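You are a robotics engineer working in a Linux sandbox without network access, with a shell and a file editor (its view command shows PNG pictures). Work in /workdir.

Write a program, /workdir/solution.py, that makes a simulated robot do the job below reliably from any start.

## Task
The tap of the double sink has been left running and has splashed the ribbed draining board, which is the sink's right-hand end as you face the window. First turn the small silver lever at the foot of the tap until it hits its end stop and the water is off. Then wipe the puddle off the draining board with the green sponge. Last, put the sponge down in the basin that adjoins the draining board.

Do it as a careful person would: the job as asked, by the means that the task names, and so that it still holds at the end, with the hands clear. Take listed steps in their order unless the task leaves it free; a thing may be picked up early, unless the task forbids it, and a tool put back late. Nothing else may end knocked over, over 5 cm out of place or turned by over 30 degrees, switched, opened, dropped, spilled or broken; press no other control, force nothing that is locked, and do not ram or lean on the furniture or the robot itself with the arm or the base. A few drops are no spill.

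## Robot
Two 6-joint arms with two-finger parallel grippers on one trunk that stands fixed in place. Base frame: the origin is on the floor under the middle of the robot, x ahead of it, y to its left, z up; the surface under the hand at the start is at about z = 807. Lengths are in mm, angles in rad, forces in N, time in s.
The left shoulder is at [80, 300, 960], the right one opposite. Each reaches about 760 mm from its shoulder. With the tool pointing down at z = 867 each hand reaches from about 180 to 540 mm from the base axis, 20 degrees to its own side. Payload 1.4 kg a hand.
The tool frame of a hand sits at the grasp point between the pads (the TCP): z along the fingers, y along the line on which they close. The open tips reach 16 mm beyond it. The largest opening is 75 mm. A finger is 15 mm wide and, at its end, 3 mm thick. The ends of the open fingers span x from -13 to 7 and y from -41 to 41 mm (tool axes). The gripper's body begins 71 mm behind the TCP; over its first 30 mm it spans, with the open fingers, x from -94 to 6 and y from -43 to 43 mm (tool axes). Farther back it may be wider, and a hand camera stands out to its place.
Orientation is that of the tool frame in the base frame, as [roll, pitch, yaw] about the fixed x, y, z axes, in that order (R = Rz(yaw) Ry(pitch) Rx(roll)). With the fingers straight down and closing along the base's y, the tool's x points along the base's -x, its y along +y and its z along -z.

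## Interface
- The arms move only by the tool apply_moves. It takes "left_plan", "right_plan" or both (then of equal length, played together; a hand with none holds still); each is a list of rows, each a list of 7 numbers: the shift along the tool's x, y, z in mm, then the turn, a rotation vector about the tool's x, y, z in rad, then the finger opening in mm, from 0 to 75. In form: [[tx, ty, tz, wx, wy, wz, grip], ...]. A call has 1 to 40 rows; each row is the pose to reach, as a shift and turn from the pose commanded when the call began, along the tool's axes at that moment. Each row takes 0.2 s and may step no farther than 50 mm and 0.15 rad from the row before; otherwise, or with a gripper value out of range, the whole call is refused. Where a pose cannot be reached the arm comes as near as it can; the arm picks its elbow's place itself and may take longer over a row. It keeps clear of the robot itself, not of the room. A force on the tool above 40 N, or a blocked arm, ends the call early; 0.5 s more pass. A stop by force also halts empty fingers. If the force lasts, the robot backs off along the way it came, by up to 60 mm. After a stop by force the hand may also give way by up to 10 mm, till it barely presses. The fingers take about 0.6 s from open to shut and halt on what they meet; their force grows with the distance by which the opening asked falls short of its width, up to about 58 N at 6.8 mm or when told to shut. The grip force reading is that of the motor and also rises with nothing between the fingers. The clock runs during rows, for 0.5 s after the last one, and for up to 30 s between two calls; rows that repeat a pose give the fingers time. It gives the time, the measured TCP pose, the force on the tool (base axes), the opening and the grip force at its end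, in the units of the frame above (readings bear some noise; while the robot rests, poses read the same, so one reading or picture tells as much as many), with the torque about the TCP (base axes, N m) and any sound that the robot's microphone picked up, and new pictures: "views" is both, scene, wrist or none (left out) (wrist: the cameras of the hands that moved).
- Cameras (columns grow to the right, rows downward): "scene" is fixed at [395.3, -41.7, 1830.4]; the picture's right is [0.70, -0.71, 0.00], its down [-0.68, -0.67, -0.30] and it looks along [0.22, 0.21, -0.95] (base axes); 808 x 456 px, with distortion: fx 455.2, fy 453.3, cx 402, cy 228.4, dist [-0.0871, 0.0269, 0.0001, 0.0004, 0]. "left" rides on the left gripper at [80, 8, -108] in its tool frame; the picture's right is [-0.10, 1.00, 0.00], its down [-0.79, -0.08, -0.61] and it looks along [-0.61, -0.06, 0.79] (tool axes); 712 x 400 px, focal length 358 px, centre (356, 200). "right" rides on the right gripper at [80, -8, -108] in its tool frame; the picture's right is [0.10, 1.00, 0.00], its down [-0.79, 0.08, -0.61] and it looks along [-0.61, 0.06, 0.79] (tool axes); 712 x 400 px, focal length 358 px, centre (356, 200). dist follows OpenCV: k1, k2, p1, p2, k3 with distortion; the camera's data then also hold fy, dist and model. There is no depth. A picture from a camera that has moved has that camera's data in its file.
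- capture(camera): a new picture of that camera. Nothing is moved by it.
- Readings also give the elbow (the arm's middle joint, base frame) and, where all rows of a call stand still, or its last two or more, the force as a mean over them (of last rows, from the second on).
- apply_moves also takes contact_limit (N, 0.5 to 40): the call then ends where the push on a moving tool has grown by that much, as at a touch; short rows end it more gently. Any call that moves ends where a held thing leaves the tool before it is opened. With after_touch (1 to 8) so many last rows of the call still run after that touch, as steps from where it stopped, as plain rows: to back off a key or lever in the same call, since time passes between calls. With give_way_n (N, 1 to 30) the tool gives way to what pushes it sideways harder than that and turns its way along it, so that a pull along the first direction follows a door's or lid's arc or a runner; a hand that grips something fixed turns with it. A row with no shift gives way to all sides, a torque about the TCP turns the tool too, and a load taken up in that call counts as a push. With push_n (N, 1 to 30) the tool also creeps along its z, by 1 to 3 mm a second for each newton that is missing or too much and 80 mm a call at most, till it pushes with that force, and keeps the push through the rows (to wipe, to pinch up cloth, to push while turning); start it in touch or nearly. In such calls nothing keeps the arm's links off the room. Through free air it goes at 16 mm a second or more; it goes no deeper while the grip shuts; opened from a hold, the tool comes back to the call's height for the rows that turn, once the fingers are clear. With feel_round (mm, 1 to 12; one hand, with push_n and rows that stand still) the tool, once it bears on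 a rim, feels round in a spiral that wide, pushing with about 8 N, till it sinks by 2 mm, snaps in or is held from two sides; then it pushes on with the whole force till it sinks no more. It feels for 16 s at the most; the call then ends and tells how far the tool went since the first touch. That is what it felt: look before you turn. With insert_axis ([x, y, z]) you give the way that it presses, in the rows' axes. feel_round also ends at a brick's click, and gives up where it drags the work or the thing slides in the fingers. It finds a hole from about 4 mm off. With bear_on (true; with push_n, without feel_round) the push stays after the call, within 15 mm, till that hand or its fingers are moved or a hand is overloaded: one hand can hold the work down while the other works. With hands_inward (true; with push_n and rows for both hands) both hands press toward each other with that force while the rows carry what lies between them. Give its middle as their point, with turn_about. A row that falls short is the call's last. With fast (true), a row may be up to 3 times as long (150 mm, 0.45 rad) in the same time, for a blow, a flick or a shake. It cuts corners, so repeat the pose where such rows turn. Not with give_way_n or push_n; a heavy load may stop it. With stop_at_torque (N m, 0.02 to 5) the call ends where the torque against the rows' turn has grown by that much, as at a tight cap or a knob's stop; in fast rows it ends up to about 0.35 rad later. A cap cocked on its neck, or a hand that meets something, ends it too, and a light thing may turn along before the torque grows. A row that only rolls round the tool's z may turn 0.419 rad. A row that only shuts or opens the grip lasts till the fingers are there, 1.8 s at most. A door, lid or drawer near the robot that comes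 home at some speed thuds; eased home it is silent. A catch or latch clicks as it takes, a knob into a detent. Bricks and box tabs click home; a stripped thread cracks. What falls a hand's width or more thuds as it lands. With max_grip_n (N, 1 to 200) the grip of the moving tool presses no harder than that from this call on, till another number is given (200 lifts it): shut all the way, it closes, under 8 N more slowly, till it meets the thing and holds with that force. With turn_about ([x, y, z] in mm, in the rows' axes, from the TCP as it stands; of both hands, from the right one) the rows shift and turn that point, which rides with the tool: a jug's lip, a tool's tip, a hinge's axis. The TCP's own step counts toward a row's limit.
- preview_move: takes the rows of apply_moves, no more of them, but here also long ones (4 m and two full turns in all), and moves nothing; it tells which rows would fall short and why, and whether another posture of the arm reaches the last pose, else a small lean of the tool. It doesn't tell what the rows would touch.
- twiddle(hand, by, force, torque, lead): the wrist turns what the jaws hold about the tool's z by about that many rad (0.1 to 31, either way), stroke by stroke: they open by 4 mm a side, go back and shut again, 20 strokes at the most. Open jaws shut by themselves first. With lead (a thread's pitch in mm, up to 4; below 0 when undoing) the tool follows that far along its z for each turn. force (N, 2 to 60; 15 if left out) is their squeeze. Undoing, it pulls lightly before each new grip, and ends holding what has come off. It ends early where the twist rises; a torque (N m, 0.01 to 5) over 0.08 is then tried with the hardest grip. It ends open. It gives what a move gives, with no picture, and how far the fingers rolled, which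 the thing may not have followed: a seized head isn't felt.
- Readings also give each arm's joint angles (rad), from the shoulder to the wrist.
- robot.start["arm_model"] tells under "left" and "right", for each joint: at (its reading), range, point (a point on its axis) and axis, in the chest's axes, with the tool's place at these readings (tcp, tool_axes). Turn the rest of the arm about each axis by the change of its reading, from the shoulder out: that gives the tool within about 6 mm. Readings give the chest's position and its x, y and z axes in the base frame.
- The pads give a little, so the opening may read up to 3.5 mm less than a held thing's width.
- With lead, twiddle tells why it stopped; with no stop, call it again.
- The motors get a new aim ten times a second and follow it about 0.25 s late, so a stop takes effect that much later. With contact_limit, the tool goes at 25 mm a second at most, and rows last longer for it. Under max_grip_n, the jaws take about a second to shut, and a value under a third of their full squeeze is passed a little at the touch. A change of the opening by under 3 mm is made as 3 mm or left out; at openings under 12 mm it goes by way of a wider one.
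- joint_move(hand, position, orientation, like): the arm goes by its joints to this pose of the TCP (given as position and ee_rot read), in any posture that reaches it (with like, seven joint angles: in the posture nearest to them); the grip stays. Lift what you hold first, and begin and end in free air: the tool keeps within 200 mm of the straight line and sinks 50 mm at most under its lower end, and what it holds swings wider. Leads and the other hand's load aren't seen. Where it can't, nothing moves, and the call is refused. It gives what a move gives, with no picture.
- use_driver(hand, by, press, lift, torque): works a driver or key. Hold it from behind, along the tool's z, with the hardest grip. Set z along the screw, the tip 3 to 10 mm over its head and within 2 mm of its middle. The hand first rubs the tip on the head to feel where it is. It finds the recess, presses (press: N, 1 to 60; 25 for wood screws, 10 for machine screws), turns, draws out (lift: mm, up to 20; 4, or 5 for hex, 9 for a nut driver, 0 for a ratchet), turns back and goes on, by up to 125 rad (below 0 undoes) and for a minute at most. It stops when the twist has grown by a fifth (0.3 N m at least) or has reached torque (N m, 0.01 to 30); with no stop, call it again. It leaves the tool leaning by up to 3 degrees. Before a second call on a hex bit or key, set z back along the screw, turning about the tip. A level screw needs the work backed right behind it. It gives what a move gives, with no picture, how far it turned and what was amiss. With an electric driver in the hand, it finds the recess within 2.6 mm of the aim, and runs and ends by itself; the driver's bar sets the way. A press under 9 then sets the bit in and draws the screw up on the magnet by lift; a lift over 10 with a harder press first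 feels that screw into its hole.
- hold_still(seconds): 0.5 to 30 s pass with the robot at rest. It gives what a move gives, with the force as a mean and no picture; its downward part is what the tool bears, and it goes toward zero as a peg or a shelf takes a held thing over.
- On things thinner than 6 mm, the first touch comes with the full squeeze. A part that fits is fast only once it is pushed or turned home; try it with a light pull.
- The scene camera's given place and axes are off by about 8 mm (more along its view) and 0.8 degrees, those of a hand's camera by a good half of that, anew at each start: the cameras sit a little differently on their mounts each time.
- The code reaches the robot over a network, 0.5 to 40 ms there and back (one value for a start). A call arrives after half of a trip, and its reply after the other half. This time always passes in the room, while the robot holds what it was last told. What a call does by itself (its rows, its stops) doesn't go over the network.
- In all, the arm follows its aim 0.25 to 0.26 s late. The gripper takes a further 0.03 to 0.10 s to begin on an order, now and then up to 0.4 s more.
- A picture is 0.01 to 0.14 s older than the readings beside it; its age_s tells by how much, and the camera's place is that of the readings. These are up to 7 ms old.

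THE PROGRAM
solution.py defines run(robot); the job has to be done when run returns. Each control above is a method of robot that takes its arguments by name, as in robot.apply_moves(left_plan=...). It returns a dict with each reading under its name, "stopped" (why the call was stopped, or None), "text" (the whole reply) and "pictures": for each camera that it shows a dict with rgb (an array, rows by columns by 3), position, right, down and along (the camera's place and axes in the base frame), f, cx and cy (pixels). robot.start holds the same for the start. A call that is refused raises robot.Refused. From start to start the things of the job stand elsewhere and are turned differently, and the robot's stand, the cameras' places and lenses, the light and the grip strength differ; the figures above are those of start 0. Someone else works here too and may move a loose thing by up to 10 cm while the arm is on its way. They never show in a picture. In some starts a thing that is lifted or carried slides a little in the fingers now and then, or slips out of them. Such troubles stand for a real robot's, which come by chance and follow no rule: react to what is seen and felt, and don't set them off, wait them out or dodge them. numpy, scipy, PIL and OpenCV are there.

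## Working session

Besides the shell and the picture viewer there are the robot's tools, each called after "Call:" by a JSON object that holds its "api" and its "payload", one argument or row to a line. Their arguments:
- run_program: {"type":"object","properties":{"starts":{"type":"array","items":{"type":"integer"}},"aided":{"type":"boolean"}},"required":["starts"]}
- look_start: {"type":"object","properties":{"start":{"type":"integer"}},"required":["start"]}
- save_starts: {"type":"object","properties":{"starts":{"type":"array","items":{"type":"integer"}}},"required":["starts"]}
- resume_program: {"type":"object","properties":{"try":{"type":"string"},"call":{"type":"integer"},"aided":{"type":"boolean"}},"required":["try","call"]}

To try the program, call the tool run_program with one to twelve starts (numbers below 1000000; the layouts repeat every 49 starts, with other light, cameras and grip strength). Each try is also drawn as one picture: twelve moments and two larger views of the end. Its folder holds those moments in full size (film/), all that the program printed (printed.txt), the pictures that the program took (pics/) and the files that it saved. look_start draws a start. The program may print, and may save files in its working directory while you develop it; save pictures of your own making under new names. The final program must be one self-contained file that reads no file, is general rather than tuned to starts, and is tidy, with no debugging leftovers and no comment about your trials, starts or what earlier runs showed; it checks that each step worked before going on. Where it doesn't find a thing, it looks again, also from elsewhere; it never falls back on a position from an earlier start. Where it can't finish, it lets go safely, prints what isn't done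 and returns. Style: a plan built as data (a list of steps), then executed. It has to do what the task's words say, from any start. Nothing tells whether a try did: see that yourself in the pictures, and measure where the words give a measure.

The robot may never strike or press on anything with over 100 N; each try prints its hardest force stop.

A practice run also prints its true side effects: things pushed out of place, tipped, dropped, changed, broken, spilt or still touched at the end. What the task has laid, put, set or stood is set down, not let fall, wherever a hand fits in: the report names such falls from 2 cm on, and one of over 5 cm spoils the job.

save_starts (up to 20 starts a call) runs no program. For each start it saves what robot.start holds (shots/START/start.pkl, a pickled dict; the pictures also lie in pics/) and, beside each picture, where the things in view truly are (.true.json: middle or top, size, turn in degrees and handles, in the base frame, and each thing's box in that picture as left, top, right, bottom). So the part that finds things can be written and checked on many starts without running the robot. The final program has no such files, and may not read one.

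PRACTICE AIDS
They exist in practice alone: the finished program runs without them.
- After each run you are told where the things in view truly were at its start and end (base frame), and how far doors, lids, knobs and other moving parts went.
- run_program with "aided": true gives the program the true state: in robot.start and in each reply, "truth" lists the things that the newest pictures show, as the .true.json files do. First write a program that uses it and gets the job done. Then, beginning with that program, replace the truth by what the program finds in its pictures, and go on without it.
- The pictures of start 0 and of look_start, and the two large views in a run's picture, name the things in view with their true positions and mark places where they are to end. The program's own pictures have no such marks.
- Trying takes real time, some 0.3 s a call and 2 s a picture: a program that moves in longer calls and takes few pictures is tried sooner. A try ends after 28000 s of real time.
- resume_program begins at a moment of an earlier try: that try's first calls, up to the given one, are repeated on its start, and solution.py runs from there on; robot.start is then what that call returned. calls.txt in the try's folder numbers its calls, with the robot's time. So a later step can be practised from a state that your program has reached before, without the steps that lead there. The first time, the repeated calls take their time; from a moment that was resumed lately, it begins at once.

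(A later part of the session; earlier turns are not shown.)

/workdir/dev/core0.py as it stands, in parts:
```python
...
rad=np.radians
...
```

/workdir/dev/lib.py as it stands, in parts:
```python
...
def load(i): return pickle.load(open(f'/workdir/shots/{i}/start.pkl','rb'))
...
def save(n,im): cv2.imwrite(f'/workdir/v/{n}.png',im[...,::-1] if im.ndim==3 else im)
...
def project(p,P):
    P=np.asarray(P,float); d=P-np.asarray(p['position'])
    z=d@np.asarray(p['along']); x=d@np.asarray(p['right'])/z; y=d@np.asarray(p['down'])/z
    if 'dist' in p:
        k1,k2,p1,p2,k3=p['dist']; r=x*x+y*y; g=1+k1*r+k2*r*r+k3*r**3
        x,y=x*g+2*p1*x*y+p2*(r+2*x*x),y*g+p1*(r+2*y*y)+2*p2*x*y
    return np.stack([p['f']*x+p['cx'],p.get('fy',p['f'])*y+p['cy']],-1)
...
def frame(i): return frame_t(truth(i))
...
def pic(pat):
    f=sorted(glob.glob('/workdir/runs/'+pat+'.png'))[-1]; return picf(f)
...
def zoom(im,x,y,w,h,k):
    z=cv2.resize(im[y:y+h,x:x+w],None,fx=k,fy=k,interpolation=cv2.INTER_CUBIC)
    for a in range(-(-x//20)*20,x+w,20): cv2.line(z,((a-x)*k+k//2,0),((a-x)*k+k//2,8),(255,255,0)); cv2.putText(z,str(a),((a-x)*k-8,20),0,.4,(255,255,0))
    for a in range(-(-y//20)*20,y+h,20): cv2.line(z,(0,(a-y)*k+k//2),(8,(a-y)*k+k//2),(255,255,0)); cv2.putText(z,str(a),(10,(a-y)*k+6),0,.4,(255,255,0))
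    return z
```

View /workdir/v/a.png

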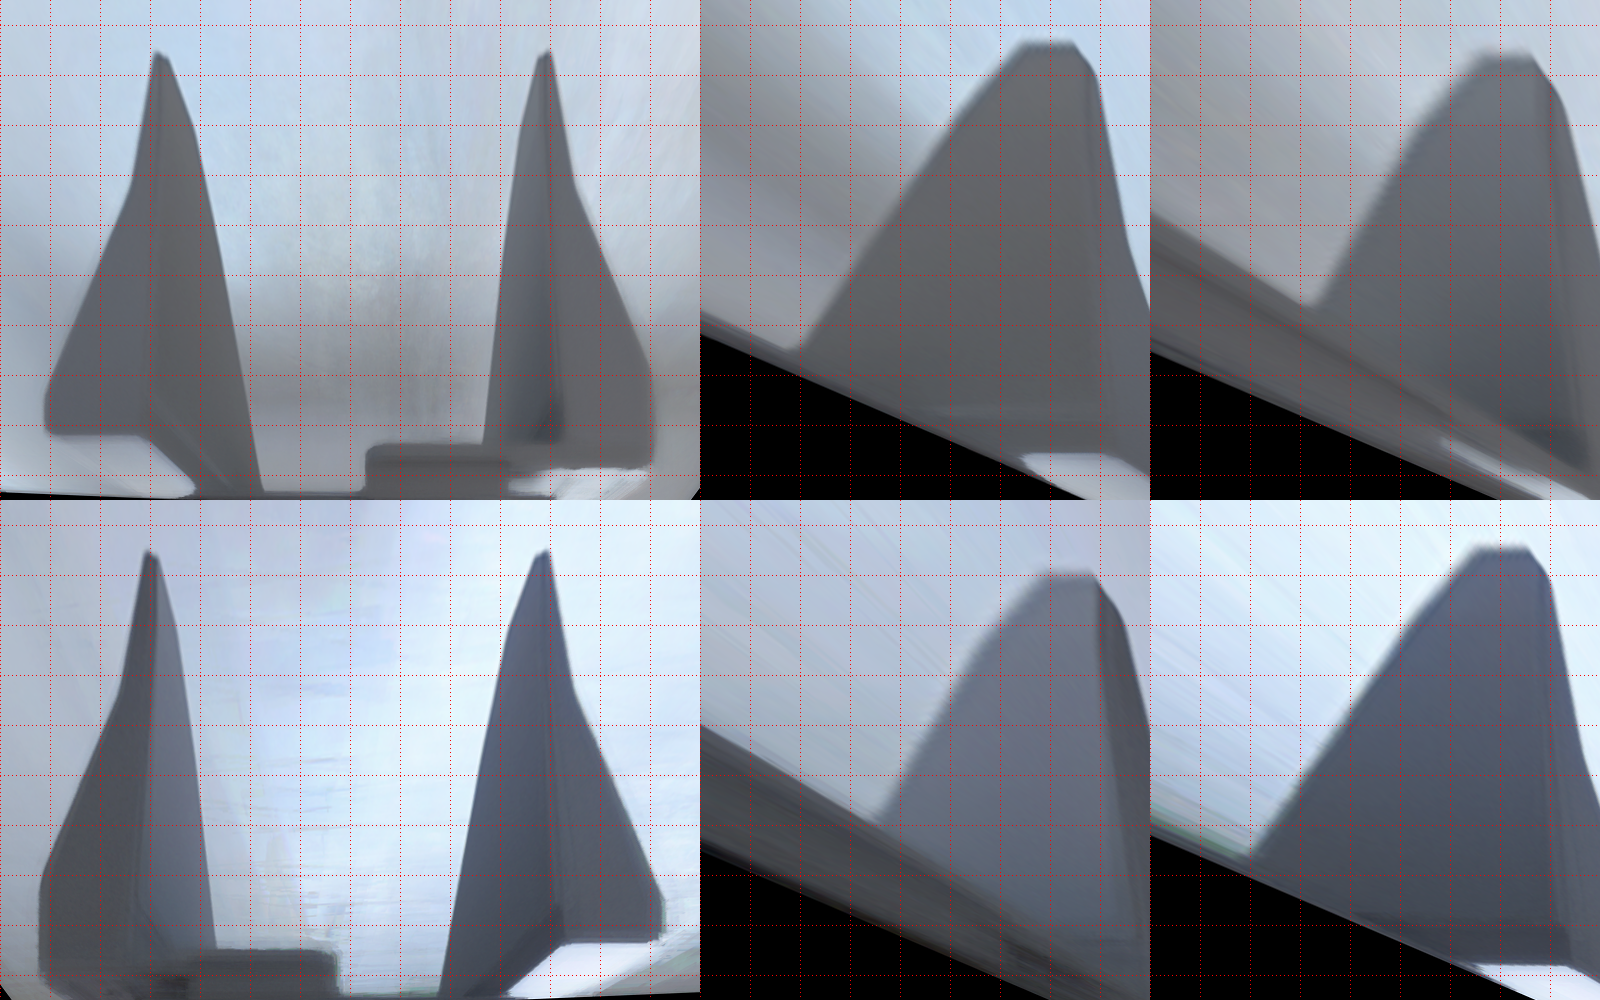

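```bash
cd /workdir/dev; cat > p1_geo.py <<'E'
"""Shut the tap, wipe the draining board, and lay the sponge in the basin beside it.

Lengths are in mm and angles in rad. The sink's own frame has its origin over the middle of the
right basin, level with the draining board; x points to the window, y to the left and z up.
"""
from collections import namedtuple
from itertools import product

import cv2
import numpy as np
from scipy.spatial.transform import Rotation

DEG = np.pi / 180
X, Y, Z = np.eye(3)

# The shapes by which things are recognised (sink frame).
SINK_X, SINK_Y = (-273, 310), (-490, 815)
BASIN_HALF_X, BASIN_CORNER, BASIN_DEPTH = 208, 70, 165
RIGHT_BASIN_Y, LEFT_BASIN_Y = (-177, 175), (217, 530)
RIB_XS, RIB_Y, RIB_WIDTH = np.linspace(-183, 179, 9), (-466, -215), 11
TAP_FOOT = np.array([261.7, 148.0, 0.0])
SPOUT_MOUTH = np.array([57.0, 105.0, 255.0])
LEVER_PIVOT = np.array([261.7, 95.0, 45.0])
LEVER_LENGTH, LEVER_WIDTH, LEVER_THICKNESS, LEVER_TRAVEL = 85.0, 11.0, 7.0, 50 * DEG
SPONGE_SIZE = np.array([90.0, 60.0, 29.0])
SPONGE_REST = 17.5  # height of its middle when it lies on the ribs

# The robot.
SHOULDER = {"left": np.array([60.0, 300.0, 960.0]), "right": np.array([60.0, -300.0, 960.0])}
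SHOULDER_LINK, UPPER_ARM, FOREARM, WRIST_LINK = 20.0, 264.0, 252.1, 74.0
WRIST_IN_TOOL = np.array([-44.0, 0.0, -166.5])
TIP_IN_TOOL = np.array([3.0, 0.0, 16.0])
OPEN = 75.0


class Unfinished(Exception):
    """A step could not be brought to its end."""


# ---------------------------------------------------------------- geometry

def turn(vector):
    return Rotation.from_rotvec(vector).as_matrix()


def turn_between(start, end):
    """Rotation vector, in base axes, that takes one orientation to another."""
    return Rotation.from_matrix(end @ start.T).as_rotvec()


def wrap(angle, period=2 * np.pi):
    return (angle + period / 2) % period - period / 2


def length(vector):
    return np.linalg.norm(vector, axis=-1)


def unit(vector):
    return vector / length(vector)[..., None]


def bearing(vector):
    return np.arctan2(vector[..., 1], vector[..., 0])


def hand_axes(heading, tilt, roll=0.0):
    """Tool axes with the fingers raised from straight down by tilt toward the heading."""
    return turn(heading * Z) @ turn((np.pi - tilt) * Y) @ turn(roll * Z)


class Pose(namedtuple("Pose", "at axes")):
    """A frame: its origin, and its axes as columns."""

    def to_world(self, points):
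        return np.asarray(points, float) @ self.axes.T + self.at

    def to_local(self, points):
        return (np.asarray(points, float) - self.at) @ self.axes

    def shifted(self, shift):
        return Pose(self.at + shift, self.axes)

    def carrying(self, local):
        return Pose(self.to_world(local.at), self.axes @ local.axes)

    def inverse(self):
        return Pose(-self.at @ self.axes, self.axes.T)

    def toward(self, other, share):
        return Pose(self.at + share * (other.at - self.at),
                    turn(share * turn_between(self.axes, other.axes)) @ self.axes)

    @property
    def heading(self):
        return bearing(self.axes[:, 0])


def segments(points, spacing):
    """A polyline cut into short pieces: an array of pieces by 2 ends by 3 coordinates."""
    pieces = []
    points = np.asarray(points, float)
    for start, end in zip(points, points[1:]):
        cuts = np.linspace(start, end, max(1, round(length(end - start) / spacing)) + 1)
        pieces += zip(cuts, cuts[1:])
    return np.array(pieces)


def rounded_rectangle(xs, ys, radius, z, per_corner=4):
    centres = [(xs[1] - radius, ys[1] - radius), (xs[0] + radius, ys[1] - radius),
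               (xs[0] + radius, ys[0] + radius), (xs[1] - radius, ys[0] + radius)]
    ring = [(x + radius * np.cos(a), y + radius * np.sin(a), z)
            for k, (x, y) in enumerate(centres)
            for a in np.linspace(k, k + 1, per_corner) * np.pi / 2]
    return np.array(ring + ring[:1])


E
cat > p2_see.py <<'E'
# ---------------------------------------------------------------- pictures

class View:
    """A picture with its camera. The camera's axes are the picture's right, down and along."""

    DIRECTIONS = 12

    def __init__(self, picture, camera=None):
        self.rgb = np.asarray(picture["rgb"], np.uint8)
        self.camera = camera or Pose(
            np.array(picture["position"], float),
            np.column_stack([picture["right"], picture["down"], picture["along"]]))
        self.focal = np.array([picture["f"], picture.get("fy", picture["f"])])
        self.centre = np.array([picture["cx"], picture["cy"]])
        self.distortion = picture.get("dist")
        self._edges = {}

    def pixels(self, points):
        local = self.camera.to_local(points)
        flat = local[..., :2] / np.maximum(local[..., 2:], 1.0)
        if self.distortion is not None:
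            k1, k2, p1, p2, k3 = self.distortion
            r2 = np.minimum((flat ** 2).sum(-1, keepdims=True), 4.0)
            flat = (flat * (1 + r2 * (k1 + r2 * (k2 + r2 * k3)))
                    + 2 * flat.prod(-1, keepdims=True) * [p1, p2] + (r2 + 2 * flat ** 2) * [p2, p1])
        return flat * self.focal + self.centre

    def shows(self, pixels, margin=0):
        size = np.array(self.rgb.shape[1::-1])
        return ((pixels >= margin) & (pixels <= size - 1 - margin)).all(-1)

    def sample(self, image, points):
        """An image of this view, resampled at a two-dimensional grid of points in the room."""
        return cv2.remap(image, self.pixels(points).astype(np.float32), None, cv2.INTER_LINEAR)

    def edges(self, blur):
        """For each pixel and direction, how clearly an edge runs that way."""
        if not self._edges:
            tones = cv2.GaussianBlur(np.log(self.rgb.astype(np.float32) + 25), (0, 0), 0.7)
            gx, gy = (cv2.Scharr(tones, -1, *order) / 32 for order in ((1, 0), (0, 1)))
            cos2, sin2 = (gy * gy - gx * gx).mean(2), (-2 * gx * gy).mean(2)
            contrast, direction = np.hypot(cos2, sin2) ** 0.5, np.arctan2(sin2, cos2) / 2
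            angles = np.arange(self.DIRECTIONS, dtype=np.float32) * np.pi / self.DIRECTIONS
            tuning = np.exp(4 * (np.cos(2 * (direction[..., None] - angles)) - 1))
            tuning -= tuning.mean(2, keepdims=True)
            self._edges[0] = tuning * (contrast / (contrast + 0.025))[..., None]
        if blur not in self._edges:
            self._edges[blur] = cv2.GaussianBlur(self._edges[0], (0, 0), blur)
        return self._edges[blur]

    def support(self, pieces, blur=0.7):
        """How well the picture's edges bear out each piece of an outline."""
        ends = self.pixels(pieces)
        middle = ends.mean(-2)
        seen = self.shows(middle, 1)
        cell = np.rint(middle * seen[..., None]).astype(int)
        way = np.rint(bearing(ends[..., 1, :] - ends[..., 0, :]) / np.pi * self.DIRECTIONS)
        return seen * self.edges(blur)[cell[..., 1], cell[..., 0], way.astype(int) % self.DIRECTIONS]


def climb(score, guess, spread, blurs, crowd=120):
    """Cross-entropy search for the parameters with the best score, one round for each blur."""
    random = np.random.default_rng(0)
    best = middle = np.array(guess, float)
    scatter = np.diag(np.square(spread, dtype=float))
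    for blur in blurs:
        trials = np.vstack([best, random.multivariate_normal(middle, scatter, crowd)])
        scores = score(trials, blur)
        elite = trials[np.argsort(-scores)[:crowd // 8]]
        scatter = 0.4 * scatter + 0.6 * (elite - middle).T @ (elite - middle) / len(elite)
        best, middle = elite[0], elite.mean(0)
    return best, scores.max()


def placed(points, origins, axes):
    """The points in each of many frames."""
    moved = points.reshape(-1, 3) @ axes.transpose(0, 2, 1) + origins[:, None]
    return moved.reshape(len(origins), *points.shape)


def best_few(trials, scores, count, apart):
    """The best trials that lie at least so far apart."""
    chosen = []
    for index in np.argsort(-scores):
        if all((np.abs(trials[index] - other) > apart).any() for other in chosen):
            chosen.append(trials[index])
            if len(chosen) == count:
                break
    return chosen


def grid(*ranges):
    return np.stack(np.meshgrid(*ranges, indexing="ij"), -1).astype(float)


SHARPENING = [3] * 4 + [1.5] * 6 + [0.7] * 10


def sink_outline(spacing):
    lines = [rounded_rectangle(SINK_X, SINK_Y, 5, 0, 2)]
    for (low, high), (out, z) in product((RIGHT_BASIN_Y, LEFT_BASIN_Y), ((0, -3), (10, 0))):
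        half = BASIN_HALF_X + out
        lines.append(rounded_rectangle((-half, half), (low - out, high + out), BASIN_CORNER + out, z))
    for x, side in product(RIB_XS, (-0.5, 0.5)):
        lines.append([(x + side * RIB_WIDTH, y, 1) for y in RIB_Y])
    rim = segments(lines[0], spacing / 2)
    return np.concatenate([rim] + [segments(line, spacing) for line in lines[1:]])


def find_sink(view):
    """The sink's frame from a picture of the scene camera, or None."""
    def score_with(outline):
        def score(trials, blur):
            pieces = placed(outline, trials[:, :3], turn(trials[:, 3:] * Z))
            return view.support(pieces, blur).mean(1)
        return score

    trials = grid(np.arange(400, 720, 14), np.arange(-100, 540, 14), [840],
                  np.arange(-15, 16, 2.5) * DEG).reshape(-1, 4)
    coarse, fine = score_with(sink_outline(130)), score_with(sink_outline(35))
    scores = np.concatenate([coarse(part, 3) for part in np.array_split(trials, 30)])
    fits = [climb(fine, guess, [8, 8, 12, DEG], SHARPENING)
            for guess in best_few(trials, scores, 3, [30, 30, 1, 4 * DEG])]
    best, quality = max(fits, key=lambda fit: fit[1])
    DBG('sink', best, [f[1] for f in fits])
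    return Pose(best[:3], turn(best[3] * Z)) if quality > 0.1 else None


def finger_outline():
    """The edges of the open fingers as the hand's camera sees them (tool frame)."""
    back = [(5, 2, 15.5), (6.5, 6.9, -12), (6.5, 22.1, -49)]
    pad = [(-5, 0, 15), (-19, 0, -1), (-39, 0, -31)]
    tip = [(5, 2, 15.7), (5, 0, 15.7), (-5, 0, 15.7)]
    finger = np.concatenate([segments(back, 2.5), segments(pad, 3), segments(tip, 1.5)])
    finger += OPEN / 2 * Y
    return np.concatenate([finger, finger * [1, -1, 1]])


def find_camera_mount(picture, tool):
    """Where a hand's camera really sits in the tool frame, judged by the open fingers in view."""
    given = tool.inverse().carrying(View(picture).camera)
    view, outline = View(picture, given), finger_outline()

    def score(trials, blur):
        pieces = placed(outline, trials[:, :3], turn(trials[:, 3:]))
        return view.support(pieces, blur).mean(1) - 0.004 * length(trials[:, 3:] / (0.5 * DEG)) ** 2

    best, quality = climb(score, np.zeros(6), [5] * 3 + [0.4 * DEG] * 3, [6] * 3 + SHARPENING, 300)
    DBG('mount', best[:3], best[3:] / DEG, quality)
    return Pose(best[:3], turn(best[3:])).inverse().carrying(given) if quality > 0.25 else None


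E
cat > dbg.py <<'E'
np.set_printoptions(precision=2, suppress=True, linewidth=200)
def DBG(*a): print(*[np.round(x,3) if isinstance(x,(float,list,np.floating)) and not (isinstance(x,list) and x and isinstance(x[0],str)) else x for x in a])
E
cat > t1.py <<'E'
from lib import *
import lib,time
exec(open('p1_geo.py').read()+open('p2_see.py').read()+open('dbg.py').read())
log=[]
DBG=lambda *a:log.append(a)
for i in range(60):
    d=load(i); o,yaw=frame(i); t=time.time(); log.clear()
    s=find_sink(View(d['pictures']['scene'])); t=time.time()-t
    for c in('left','right'): find_camera_mount(d['pictures'][c],Pose(np.array(d[c+'_position']),Rotation.from_euler('xyz',d[c+'_ee_rot']).as_matrix()))
    print(i,(s.at-o).round(),round((s.heading-yaw)/DEG,1),np.array(log[0][2]),'%.1fs'%t,*[(f'{l[1].round(1)} {l[3]:.2f}') for l in log[1:]])
E
python3 t1.py
```

```text
0 [  8. -24.  10.] 0.3 [0.31 0.31 0.31] 2.1s [ 3.7  3.4 -3.2] 0.61 [ 4.2  4.1 -7.2] 0.58
1 [ 7. 13. 16.] -0.5 [0.22 0.18 0.22] 2.0s [ 0.8 -0.5 -0. ] 0.61 [-0.2  2.7 -4.2] 0.59
2 [-12.   6.  -1.] 0.0 [0.26 0.26 0.19] 2.0s [-1.3 -2.5  1.7] 0.61 [-2.5 -4.4 -0.2] 0.64
3 [-10.   2.   1.] 0.2 [0.25 0.21 0.25] 2.0s [-0.8  2.7 -0.2] 0.63 [-4.8  3.4  1. ] 0.61
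4 [10.  8.  8.] -0.7 [0.33 0.33 0.33] 2.1s [-2.5 -0.5  0.5] 0.61 [-1.   2.8  1.2] 0.64
5 [ -6. -18.  -1.] -0.0 [0.32 0.19 0.32] 2.0s [ 0.9  2.8 -2.4] 0.61 [ 2.4 -1.7 -7.4] 0.60
6 [  2. -25.  -8.] -0.6 [0.24 0.13 0.24] 2.0s [-3.5  1.1 -1.7] 0.59 [-0.9 -0.3 -4.2] 0.61
7 [ 6.  4. -5.] -0.3 [0.26 0.26 0.26] 2.0s [-0.1 -0.3 -1.8] 0.60 [-4.3 -1.7  2.7] 0.65
8 [ 6.  2. 16.] 0.1 [0.33 0.33 0.33] 2.0s [-1.7 -5.1  0.3] 0.58 [  1.7  -2.3 -10.1] 0.61
9 [15. -5.  3.] -0.5 [0.23 0.23 0.23] 2.0s [-1.4 -1.9 -5.5] 0.60 [ 0.4 -3.5  4.7] 0.59
10 [19.  5.  3.] -0.3 [0.33 0.2  0.33] 2.0s [-4.3  1.   1.7] 0.63 [-3.5 -0.1 -1.1] 0.63
11 [-2. 15. 17.] -0.9 [0.16 0.13 0.12] 2.0s [ 5.6  0.5 -1.2] 0.63 [ 7.3  1.3 -5.3] 0.62
12 [-16. -10. -10.] 0.8 [0.33 0.33 0.21] 2.0s [-0.  -0.2 -1.1] 0.61 [-0.4  1.1  0.6] 0.62
13 [ 11.   2. -14.] -0.2 [0.32 0.32 0.17] 2.0s [-4.7 -0.5 -2.4] 0.60 [ 1.1 -1.3 -2.9] 0.59
14 [21.  9. -9.] 0.1 [0.27 0.16 0.17] 2.0s [-2.6 -1.2 -6.7] 0.60 [ 8.2  5.5 -7.1] 0.62
15 [-10.  10.  12.] -0.6 [0.3  0.3  0.21] 2.0s [ 5.7  3.8 -4.6] 0.57 [-0.9  2.  -0.8] 0.61
16 [-0. 18.  2.] 0.1 [0.34 0.34 0.22] 2.0s [0.9 2.7 7.6] 0.59 [ 4.7 -2.9 -8. ] 0.63
17 [10. -8.  2.] -0.6 [0.24 0.24 0.24] 2.0s [-4.   0.9  2.9] 0.60 [-0.9 -2.5  1.1] 0.63
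18 [  1. -10. -20.] 1.1 [0.31 0.21 0.31] 2.0s [-1.6 -3.7 -0.4] 0.56 [-2.  -3.7  9.6] 0.61
19 [-10. -12.   2.] 1.2 [0.34 0.21 0.34] 2.0s [-1.6  1.3 -0. ] 0.62 [ 0.5  0.4 -5.8] 0.64
20 [ -4. -14.  13.] 0.1 [0.24 0.24 0.24] 2.0s [-4.1 -4.5 -1.1] 0.62 [ 8.9  1.3 -3.7] 0.61
21 [ 8. 18.  5.] -0.0 [0.25 0.15 0.25] 2.0s [-3.6  1.3 -1.7] 0.60 [ 5.3  1.1 -8.2] 0.60
22 [-20.  -6.   3.] 0.6 [0.19 0.11 0.19] 2.1s [1.7 5.6 1.1] 0.63 [-7.2  2.9  2.3] 0.64
23 [-19.  16.  -7.] 0.8 [0.22 0.19 0.15] 2.0s [-5.9 -1.   4.5] 0.63 [-0.3 -3.7 -2.9] 0.63
24 [ -7. -13. -14.] 1.0 [0.3  0.3  0.18] 2.0s [-6.6 -2.2  4.5] 0.63 [-0.4  0.7 -2.4] 0.62
25 [10.  8. 17.] -0.2 [0.24 0.24 0.16] 2.0s [ 1.9 -2.1 -2.9] 0.59 [-6.2 -1.1  6.4] 0.64
26 [-14.  14.  11.] -0.2 [0.24 0.24 0.2 ] 2.0s [  4.8  -3.3 -10. ] 0.59 [-4.6 -1.5  0.6] 0.63
27 [-6. -3. 23.] -0.0 [0.26 0.26 0.2 ] 2.0s [ 1.3 -3.9 -3.5] 0.61 [ 1.4  5.6 -5.7] 0.62
28 [ 7. -6.  0.] 0.7 [0.28 0.28 0.28] 2.0s [-1.4  2.8  0.8] 0.63 [  1.9  -4.4 -11.3] 0.60
29 [ 5. 12. -6.] 0.1 [0.17 0.14 0.12] 2.0s [ 5.2 -2.3  2.6] 0.61 [-4.4 -5.   5.1] 0.64
30 [-8. -3. 10.] 0.5 [0.29 0.16 0.29] 2.0s [-6.3 -2.1  9.9] 0.62 [-1.1 -7.1  3.7] 0.61
31 [ 2.  9. 24.] -0.1 [0.3 0.3 0.2] 2.0s [ 1.4 -0.3 -7. ] 0.62 [-0.7 -2.3 -2. ] 0.62
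32 [ -5.   9. -24.] 0.0 [0.32 0.32 0.32] 2.0s [-2.5  1.6  5.5] 0.61 [ 0.8 -0.7 -1. ] 0.60
33 [ -0. -14.  -4.] 0.0 [0.23 0.17 0.23] 2.0s [-2.8 -2.9 -0.2] 0.59 [-0.2 -3.1 -2.2] 0.64
34 [-14.   9.  -4.] 0.4 [0.3  0.3  0.23] 2.0s [-2.1 -1.5  4.7] 0.58 [ 1.1  1.  -3.2] 0.62
35 [-8. 19. 10.] 0.6 [0.3  0.15 0.19] 2.0s [-6.9 -2.1  5.3] 0.60 [ 3.8 -0.7 -0.2] 0.63
36 [18. 17. 22.] 0.3 [0.33 0.33 0.33] 2.0s [-5.5 -3.2 -1. ] 0.62 [ 0.5 -2.   0.1] 0.59
37 [14. 13.  6.] -0.4 [0.3 0.3 0.3] 2.0s [ 6.9 -2.7 -4.9] 0.60 [ 4.2 -5.5 -9.6] 0.63
38 [-2.  7.  2.] 0.7 [0.3  0.3  0.18] 2.0s [-3.  -0.4  5. ] 0.59 [ 0.  -1.4 -4.3] 0.60
39 [ 8. 10.  0.] -0.3 [0.31 0.21 0.31] 2.0s [ 8.1 -5.  -3.6] 0.58 [-1.   2.2 -0.4] 0.59
40 [ -3. -17.   4.] -0.6 [0.29 0.18 0.29] 2.0s [ 7.4  4.  -3.9] 0.61 [ 0.   0.5 -4.6] 0.62
41 [-10.  15.   4.] 0.1 [0.2  0.18 0.2 ] 2.0s [-0.5 -6.8  3. ] 0.60 [ 1.1 -2.5  0.5] 0.63
42 [-2.  6. 28.] 0.0 [0.24 0.12 0.24] 2.0s [-2.  -3.7  4.1] 0.59 [ 0.1  1.8 -7.3] 0.61
43 [ 2. -9. 12.] -0.2 [0.33 0.2  0.33] 2.0s [-5. -0.  0.] 0.61 [ 2.8  3.  -6.5] 0.59
44 [-20.  -2.   7.] 0.9 [0.23 0.23 0.23] 2.0s [ 4.5 -2.6  4.5] 0.62 [-10.4  -2.1   8. ] 0.64
45 [-11.  -3. -14.] 1.3 [0.32 0.31 0.31] 2.0s [-3.2 -3.9 -1.4] 0.60 [ 8.1  2.1 -7. ] 0.58
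46 [-1.  2.  2.] 0.3 [0.3 0.3 0.3] 2.1s [ 8.2 -0.6 -7. ] 0.60 [-0.8 -1.9 -5. ] 0.62
47 [-10.   3.   2.] 0.8 [0.13 0.16 0.16] 2.0s [ 5.9 -0.6 -4. ] 0.59 [ 3.8 -5.  -9.8] 0.61
48 [-6. -3.  4.] 0.1 [0.23 0.23 0.15] 2.0s [-5.7 -2.   1.8] 0.63 [-0.  -2.5 -2.8] 0.65
49 [-13.   3.   4.] -0.5 [0.31 0.31 0.21] 1.9s [-1.1 -0.2 -3.8] 0.58 [ 2.4 -1.6 -2.7] 0.62
50 [11.  2. 13.] -0.2 [0.2  0.11 0.17] 2.0s [ 9.1 -0.3 -3.4] 0.62 [  4.5  -1.8 -11.5] 0.63
51 [-1. -9. 10.] 0.1 [0.33 0.18 0.33] 2.0s [-0.2  3.6 -7.8] 0.61 [ 1.5 -2.7 -3.2] 0.62
52 [ 3. 11.  3.] 0.2 [0.22 0.22 0.1 ] 2.0s [ 4.7 -1.   5.2] 0.59 [ 1.9 -8.3 -3.2] 0.58
53 [-7. -3.  7.] 0.2 [0.3  0.24 0.3 ] 2.0s [-9.1 -0.2 -1.4] 0.60 [ 0.9  1.5 -2.4] 0.63
54 [-7. -1. 12.] 0.8 [0.25 0.25 0.25] 2.1s [-4.3 -4.3 -1.7] 0.60 [ 3.6  0.7 -1.4] 0.62
55 [-0.  3.  0.] -0.5 [0.2 0.2 0.2] 2.0s [ 5.6 -4.5 -1.4] 0.59 [-7.2  0.5  7.5] 0.63
56 [ 22. -15. -22.] 0.5 [0.31 0.31 0.18] 2.1s [-1.4 -4.3 -0.4] 0.58 [-0.9 -0.7  1.9] 0.62
57 [ -5. -10. -18.] 0.3 [0.33 0.33 0.22] 2.0s [-0.9  2.6  4.4] 0.62 [ 6.2  0.7 -4.7] 0.64
58 [ 6. 12.  8.] 0.3 [0.29 0.29 0.2 ] 2.0s [ 2.1  1.2 -3.7] 0.59 [ 3.7  2.4 -0.8] 0.61
59 [ 5. 11.  7.] -0.3 [0.3  0.3  0.19] 2.1s [ 3.3 -3.8 -0.3] 0.62 [-4.4  3.5  0.3] 0.62
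```

```bash
cd /workdir/dev; cat > t2.py <<'E'
from lib import *
import lib,time
exec(open('p1_geo.py').read()+open('p2_see.py').read()+open('dbg.py').read())
def sides(a,b,r,eye):
    a,b=np.array(a,float),np.array(b,float); n=r*unit(np.cross(b-a,a-eye)); return [[a+n,b+n],[a-n,b-n]]
def cut(l,n): 
    c=np.linspace(l[0],l[1],n+1); return np.stack([c[:-1],c[1:]],1)
def model(eye,d):
    rf,hf,rh,yc,yg,rt,L,W,T,yl,z0=d
    F=TAP_FOOT; P=np.array([261.7,0,45.]); out=[]
    out+=[cut(l,12) for l in sides(F+5*Z,F+hf*Z,rf,eye)+sides(F+hf*Z,F+180*Z,rt,eye)+sides(P+yc*Y,P+128*Y,rh,eye)]
    a=np.linspace(0,2*np.pi,25); ring=lambda c,u,v,a:np.stack([(p:=c+np.outer(np.cos(a),u)+np.outer(np.sin(a),v))[:-1],p[1:]],1)
    h=np.linspace(-1.4,1.4,13)
    out+=[ring(P+yc*Y,rh*X,rh*Z,a),ring(P+yg*Y,-rh*X,rh*Z,h),ring(F+hf*Z,-rf*X,rf*Y,h),ring(F+z0*Z,-rf*X,rf*Y,h)]
    R=turn(50*DEG*Y); c=lambda l,w,t:P+yl*Y+R@[-l,w*W/2,t*T/2]
    out+=[cut([c(rh,w,t),c(L,w,t)],16) for w,t in((1,-1),(-1,-1),(-1,1))]
    e=[c(L,w,t) for w,t in((1,1),(1,-1),(-1,-1),(-1,1),(1,1))]; out+=[cut(e[k:k+2],4) for k in range(4)]
    return np.concatenate(out)
def draw(v,pieces,x,y,w,k):
    z=zoom(v.rgb,x,y,w,w,k)
    for a,b in ((v.pixels(pieces)-[x,y]+.5)*k).astype(int): cv2.line(z,a,(a+b)//2,(255,0,0))
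    return z
o,yaw=frame(0); S=Pose(o,turn(yaw*Z))
V=[View(pic('005*/pics/'+n+'_left')) for n in('001','002','003','004','005')]
d=np.array([22,80,17,85,107,11,85,11,7,95,0.]); Ps=[]
def fit(v,S,M,spread,bl):
    c=S.to_world(LEVER_PIVOT); W=S.to_world(M)-c
    b,q=climb(lambda t,blur:v.support(placed(W,c+t[:,:3],turn(t[:,3:])),blur).mean(1),np.zeros(6),spread,bl,600)
    return Pose(c+b[:3]+turn(b[3:])@(S.at-c),turn(b[3:])@S.axes),q
for v in V:
    R=turn(-5*DEG*S.axes[:,1]); S0=Pose(v.camera.at+R@(S.at-v.camera.at),R@S.axes)
    Ps.append(fit(v,S0,model(S.to_local(v.camera.at),d),[10]*3+[.03]*3,[6]*2+SHARPENING)[0])
for it in range(4):
    d,q=climb(lambda T,blur:np.array([np.mean([v.support(P.to_world(model(P.to_local(v.camera.at),t)),blur).mean() for v,P in zip(V,Ps)]) for t in T]),d,[1.]*9+[.01,1],[1.5]*2+[.7]*8,100)
    print(d,q)
    for k,v in enumerate(V): Ps[k],q=fit(v,Ps[k],model(Ps[k].to_local(v.camera.at),d),[2]*3+[.02]*3,SHARPENING[4:])
ims=[]
for v,P in zip(V,Ps):
    print('cam err',P.to_local(v.camera.at)-S.to_local(v.camera.at),turn_between(P.axes,S.axes)/DEG)
    c=v.pixels(P.to_world(LEVER_PIVOT)).astype(int); ims.append(draw(v,P.to_world(model(P.to_local(v.camera.at),d)),c[0]-70,min(200,max(0,c[1]-70)),200,3))
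save('a',lib.grid(ims,3))
E
python3 t2.py
```

```text
[ 22.54  77.34  16.93  84.98 107.    10.66  84.93  12.05   7.63  95.01  -0.05] 0.23036155
[ 22.54  77.34  16.93  84.98 107.    10.66  84.93  12.05   7.63  95.01  -0.05] 0.24335262
[ 22.54  77.34  16.93  84.98 107.    10.66  84.93  12.05   7.63  95.01  -0.05] 0.24323611
[ 22.54  77.34  16.93  84.98 107.    10.66  84.93  12.05   7.63  95.01  -0.05] 0.24357334
cam err [-32.1   26.6   -6.97] [ 1.35  3.54 -3.67]
cam err [-27.45   6.83 -17.55] [ 2.67  3.27 -1.97]
cam err [ -8.02  17.13 -14.87] [ 4.72  4.92 -3.44]
cam err [-11.73  -0.98 -22.2 ] [ 3.91  3.76 -1.96]
cam err [ 10.89  -4.25 -37.49] [5.03 1.44 1.16]
```

View /workdir/v/a.png

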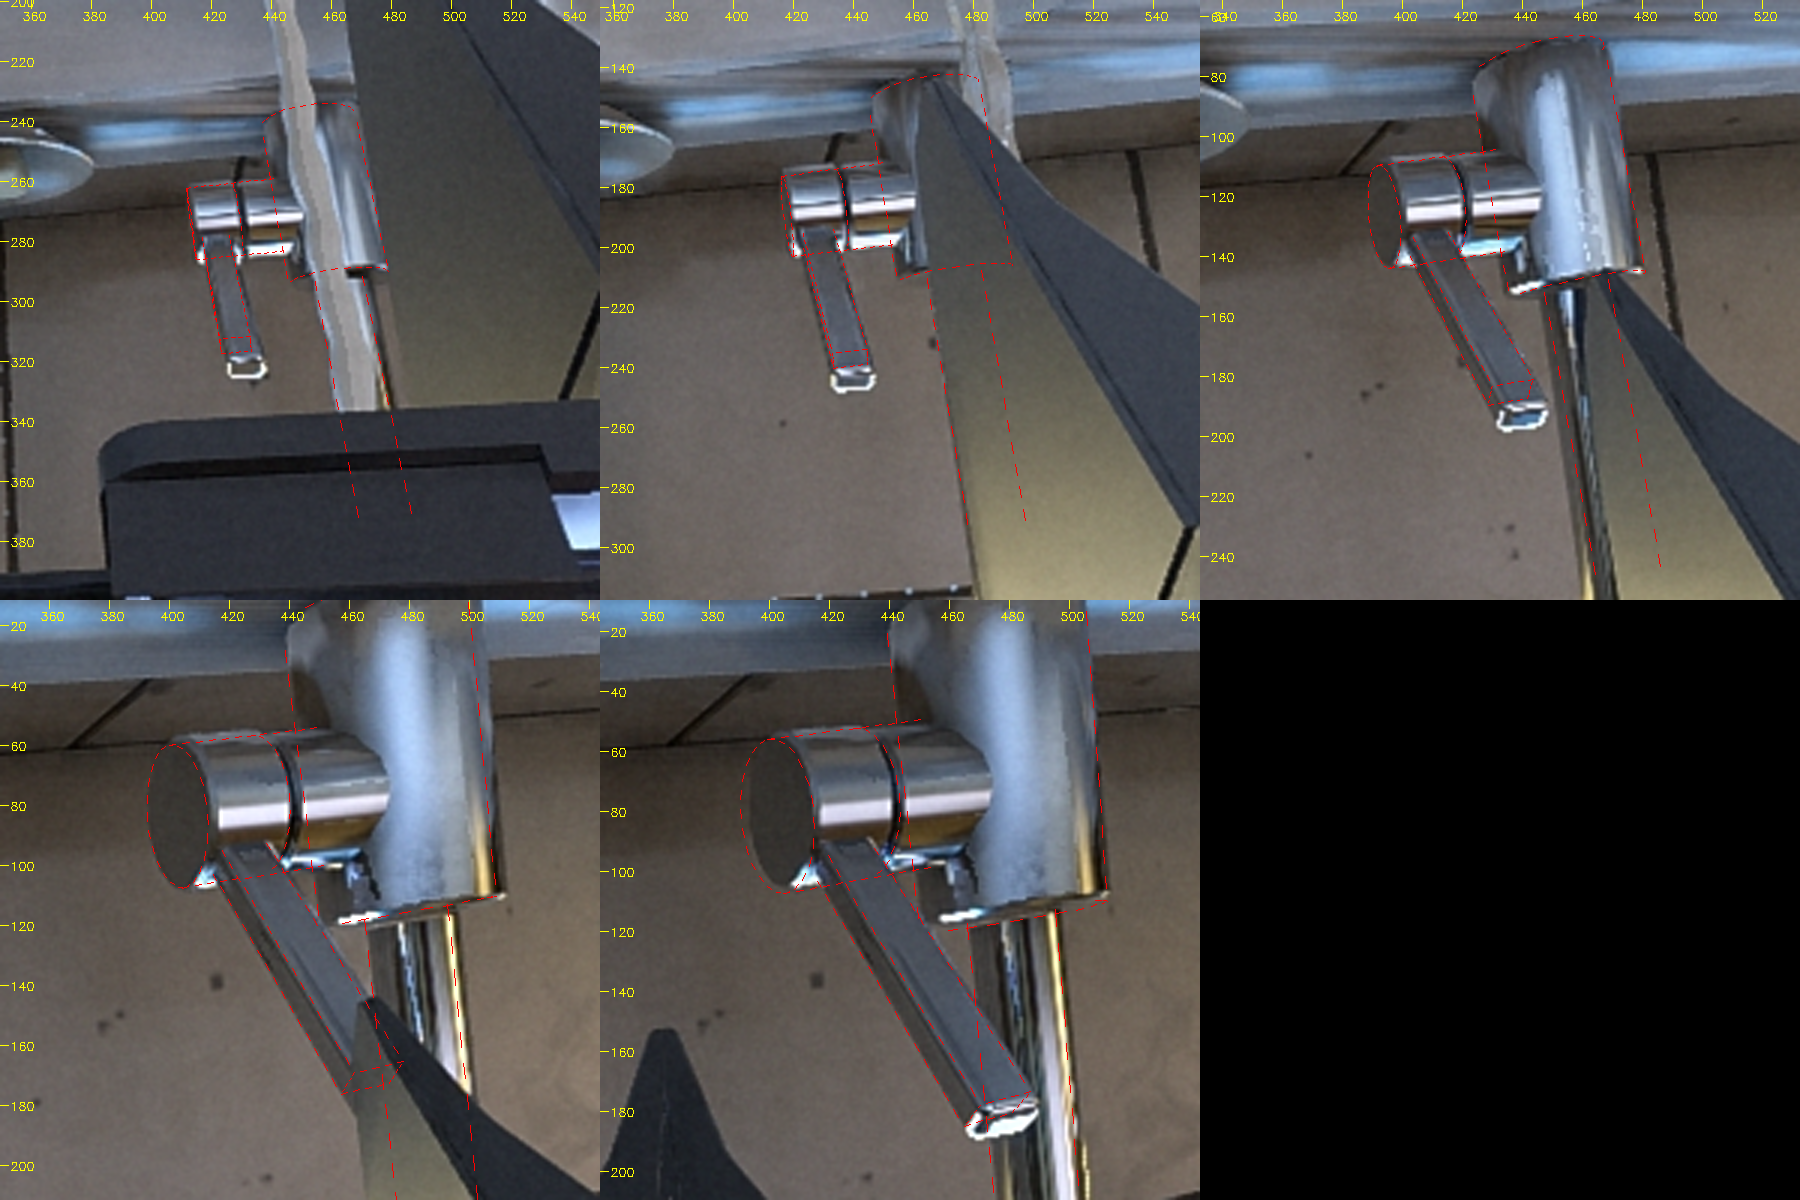

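```bash
cd /workdir/dev; cat > p4_arm.py <<'E'
# ---------------------------------------------------------------- the arms

def reach_margin(side, pose):
    """How far, roughly in mm, the arm stays from its limits at this pose; below 0 it falls short."""
    wrist = pose.to_world(WRIST_IN_TOOL) - SHOULDER[side]
    axes = turn(-bearing(wrist) * Z) @ pose.axes
    fingers = axes[:, 2]
    pitch = np.arctan2(fingers[0], fingers[2]) % (2 * np.pi)
    unrolled = np.array([np.cos(pitch), 0, -np.sin(pitch)])
    roll = np.arctan2(-unrolled @ axes[:, 1], unrolled @ axes[:, 0])
    out = length(wrist[:2]) - SHOULDER_LINK - WRIST_LINK * np.sin(pitch)
    up = wrist[2] - WRIST_LINK * np.cos(pitch)
    span = np.hypot(out, up)
    bend = np.arccos(np.clip((span ** 2 - UPPER_ARM ** 2 - FOREARM ** 2) / (2 * UPPER_ARM * FOREARM), -1, 1))
    forearm = np.arctan2(out, up) + np.arctan2(UPPER_ARM * np.sin(bend), FOREARM + UPPER_ARM * np.cos(bend))
    spare = min(1.53 - abs(pitch - forearm), 1.53 - abs(np.arcsin(fingers[1])), 2.05 - abs(roll), 2.8 - bend)
    return min(UPPER_ARM + FOREARM - span, 100 * spare)


class Arm:
    """One arm, moved by poses in the room.

    The hand is not quite where the motors say. What its camera finds out about that is kept in
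    offset and twist, which turn a pose as read or commanded into the hand's pose in the room.
    """

    def __init__(self, robot, side):
        self.robot, self.side = robot, side
        self.offset, self.twist = np.zeros(3), np.eye(3)
        self.mount = None
        self._note(robot.start)
        self.sent, self.grip = self.read, min(self.opening, OPEN)

    def _note(self, reply):
        angles = reply[f"{self.side}_ee_rot"]
        self.read = Pose(np.array(reply[f"{self.side}_position"], float),
                         Rotation.from_euler("xyz", angles).as_matrix())
        self.force = np.array(reply[f"{self.side}_contact_force"], float)
        self.opening = reply[f"{self.side}_opening"]
        self.reply = reply  # DBG

    @property
    def pose(self):
        return Pose(self.read.at + self.offset, self.twist @ self.read.axes)

    @property
    def aim(self):
        return Pose(self.sent.at + self.offset, self.twist @ self.sent.axes)

    def command_for(self, pose):
        return Pose(pose.at - self.offset, self.twist.T @ pose.axes)

    def margin(self, *poses):
        return min(reach_margin(self.side, self.command_for(pose)) for pose in poses)

    def found_at(self, pose):
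        self.offset, self.twist = pose.at - self.read.at, pose.axes @ self.read.axes.T

    def picture(self):
        return self.robot.capture(camera=self.side)["pictures"][self.side]

    def look(self):
        view = View(self.picture(), self.pose.carrying(self.mount))
        DBG_VIEW(self, view)
        return view

    def move(self, *poses, grip=None, step=30.0, rest=1, **options):
        """Goes through the poses on straight lines. False if the robot stopped on the way."""
        self.grip = self.grip if grip is None else grip
        path, last = [], self.sent
        for goal in map(self.command_for, poses):
            rows = max(length(goal.at - last.at) / step, length(turn_between(last.axes, goal.axes)) / 0.11)
            path += [last.toward(goal, share) for share in np.linspace(0, 1, int(rows) + 2)[1:]]
            last = goal
        path = [self._within_reach(pose) for pose in path + [last] * rest]
        for first in range(0, len(path), 40):
            part = path[first:first + 40]
            local = [self.sent.inverse().carrying(pose) for pose in part]
            plan = [np.r_[at, Rotation.from_matrix(axes).as_rotvec(), self.grip].tolist() for at, axes in local]
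            reply = self.robot.apply_moves(**{f"{self.side}_plan": plan}, **options)
            self._note(reply)
            self.sent = part[-1]
            DBG_MOVE(self, reply)
            if reply["stopped"]:
                self.sent = self.read
                return False
        return True

    def _within_reach(self, pose):
        """A row that fell short would lose track of the command, so it is drawn in beforehand."""
        inward = unit((SHOULDER[self.side] - pose.at) * [1, 1, 0])
        for distance in range(0, 30):
            if reach_margin(self.side, pose.shifted(distance * inward)) > 2:
                if distance: DBG('  drawn in', distance)
                return pose.shifted(distance * inward)
        raise Unfinished(f"the {self.side} arm can't reach a place on its way")


E
cat >> dbg.py <<'E'
import pickle
DBG_N=[0]
def DBG_MOVE(a,r):
    print(f"  [{r['clock']:.0f}s] {a.side[0]} aim",a.aim.at.round(1),'lag',(a.read.at-a.sent.at).round(1),(turn_between(a.sent.axes,a.read.axes)/DEG).round(1),'F',a.force,'g',a.grip,a.opening,r[a.side+'_grip_force'],'m%.0f'%reach_margin(a.side,a.sent),r['stopped'] or '')
def DBG_VIEW(a,v):
    DBG_N[0]+=1; print('  view',DBG_N[0])
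    pickle.dump(dict(rgb=v.rgb,f=v.focal[0],fy=v.focal[1],cx=v.centre[0],cy=v.centre[1],dist=v.distortion,camera=tuple(v.camera),**(dict(side=a.side,pose=tuple(a.pose),read=tuple(a.read),mount=tuple(a.mount),opening=a.opening) if a else dict(side='scene')),sink=DBG_N[1:]),open(f'view{DBG_N[0]:03d}.pkl','wb'))
def true_sink(tr):
    t={x['name']:x for x in tr}
    s=np.array(t['right sink']['top']); d=np.array(t['tap lever']['pivot'])-s
    return Pose(s+[0,0,165],turn((np.arctan2(d[1],d[0])-np.arctan2(98,261.8))*Z)),t
E
cat > x1.py <<'E'
def run(robot):
    S,t=true_sink(robot.start['truth']); DBG_N.append(tuple(S))
    L=Arm(robot,'left'); R=Arm(robot,'right')
    for a in(L,R): a.mount=find_camera_mount(robot.start['pictures'][a.side],a.read)
    P=lambda x,y,z,h,t,r=0:S.carrying(Pose(np.array([x,y,z],float),hand_axes(h*DEG,t*DEG,r*DEG)))
    L.move(L.aim.shifted(40*Z),P(-70,-10,100,10,55),P(40,10,90,20,65),grip=0); L.look()
    L.move(P(140,50,85,20,68)); L.look()
    L.move(P(140,65,85,20,85)); L.look()
    L.move(P(40,10,90,20,65),P(-100,-10,100,10,60)); L.look()
    if abs(S.at[0]-546)<1:
        r=robot.preview_move(left_plan=[[0,0,0,0,0,0,0]]); print(r)
        d=L.sent.axes.T@X
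        r=robot.preview_move(left_plan=[[*(d*k).tolist(),0,0,0,0] for k in range(300,400,5)]); print(r['text']); print([round(reach_margin('left',L.sent.shifted(k*X))) for k in range(300,400,5)])
        R.move(P(-160,-400,60,10,10),grip=0)
        R.move(P(-160,-400,-10,10,10),step=4,contact_limit=8); print(R.reply['text'])
        print(robot.preview_move(right_plan=[[0,0,0,0,0,0,0]]))
        R.move(rest=2)
        for k in range(4): R.move(R.aim.shifted(-3*Z),rest=2)
        R.move(R.aim.shifted(50*Z),rest=2)
E
cat p1_geo.py p2_see.py p4_arm.py dbg.py x1.py > ../solution.py
```

```text
(no output)
```

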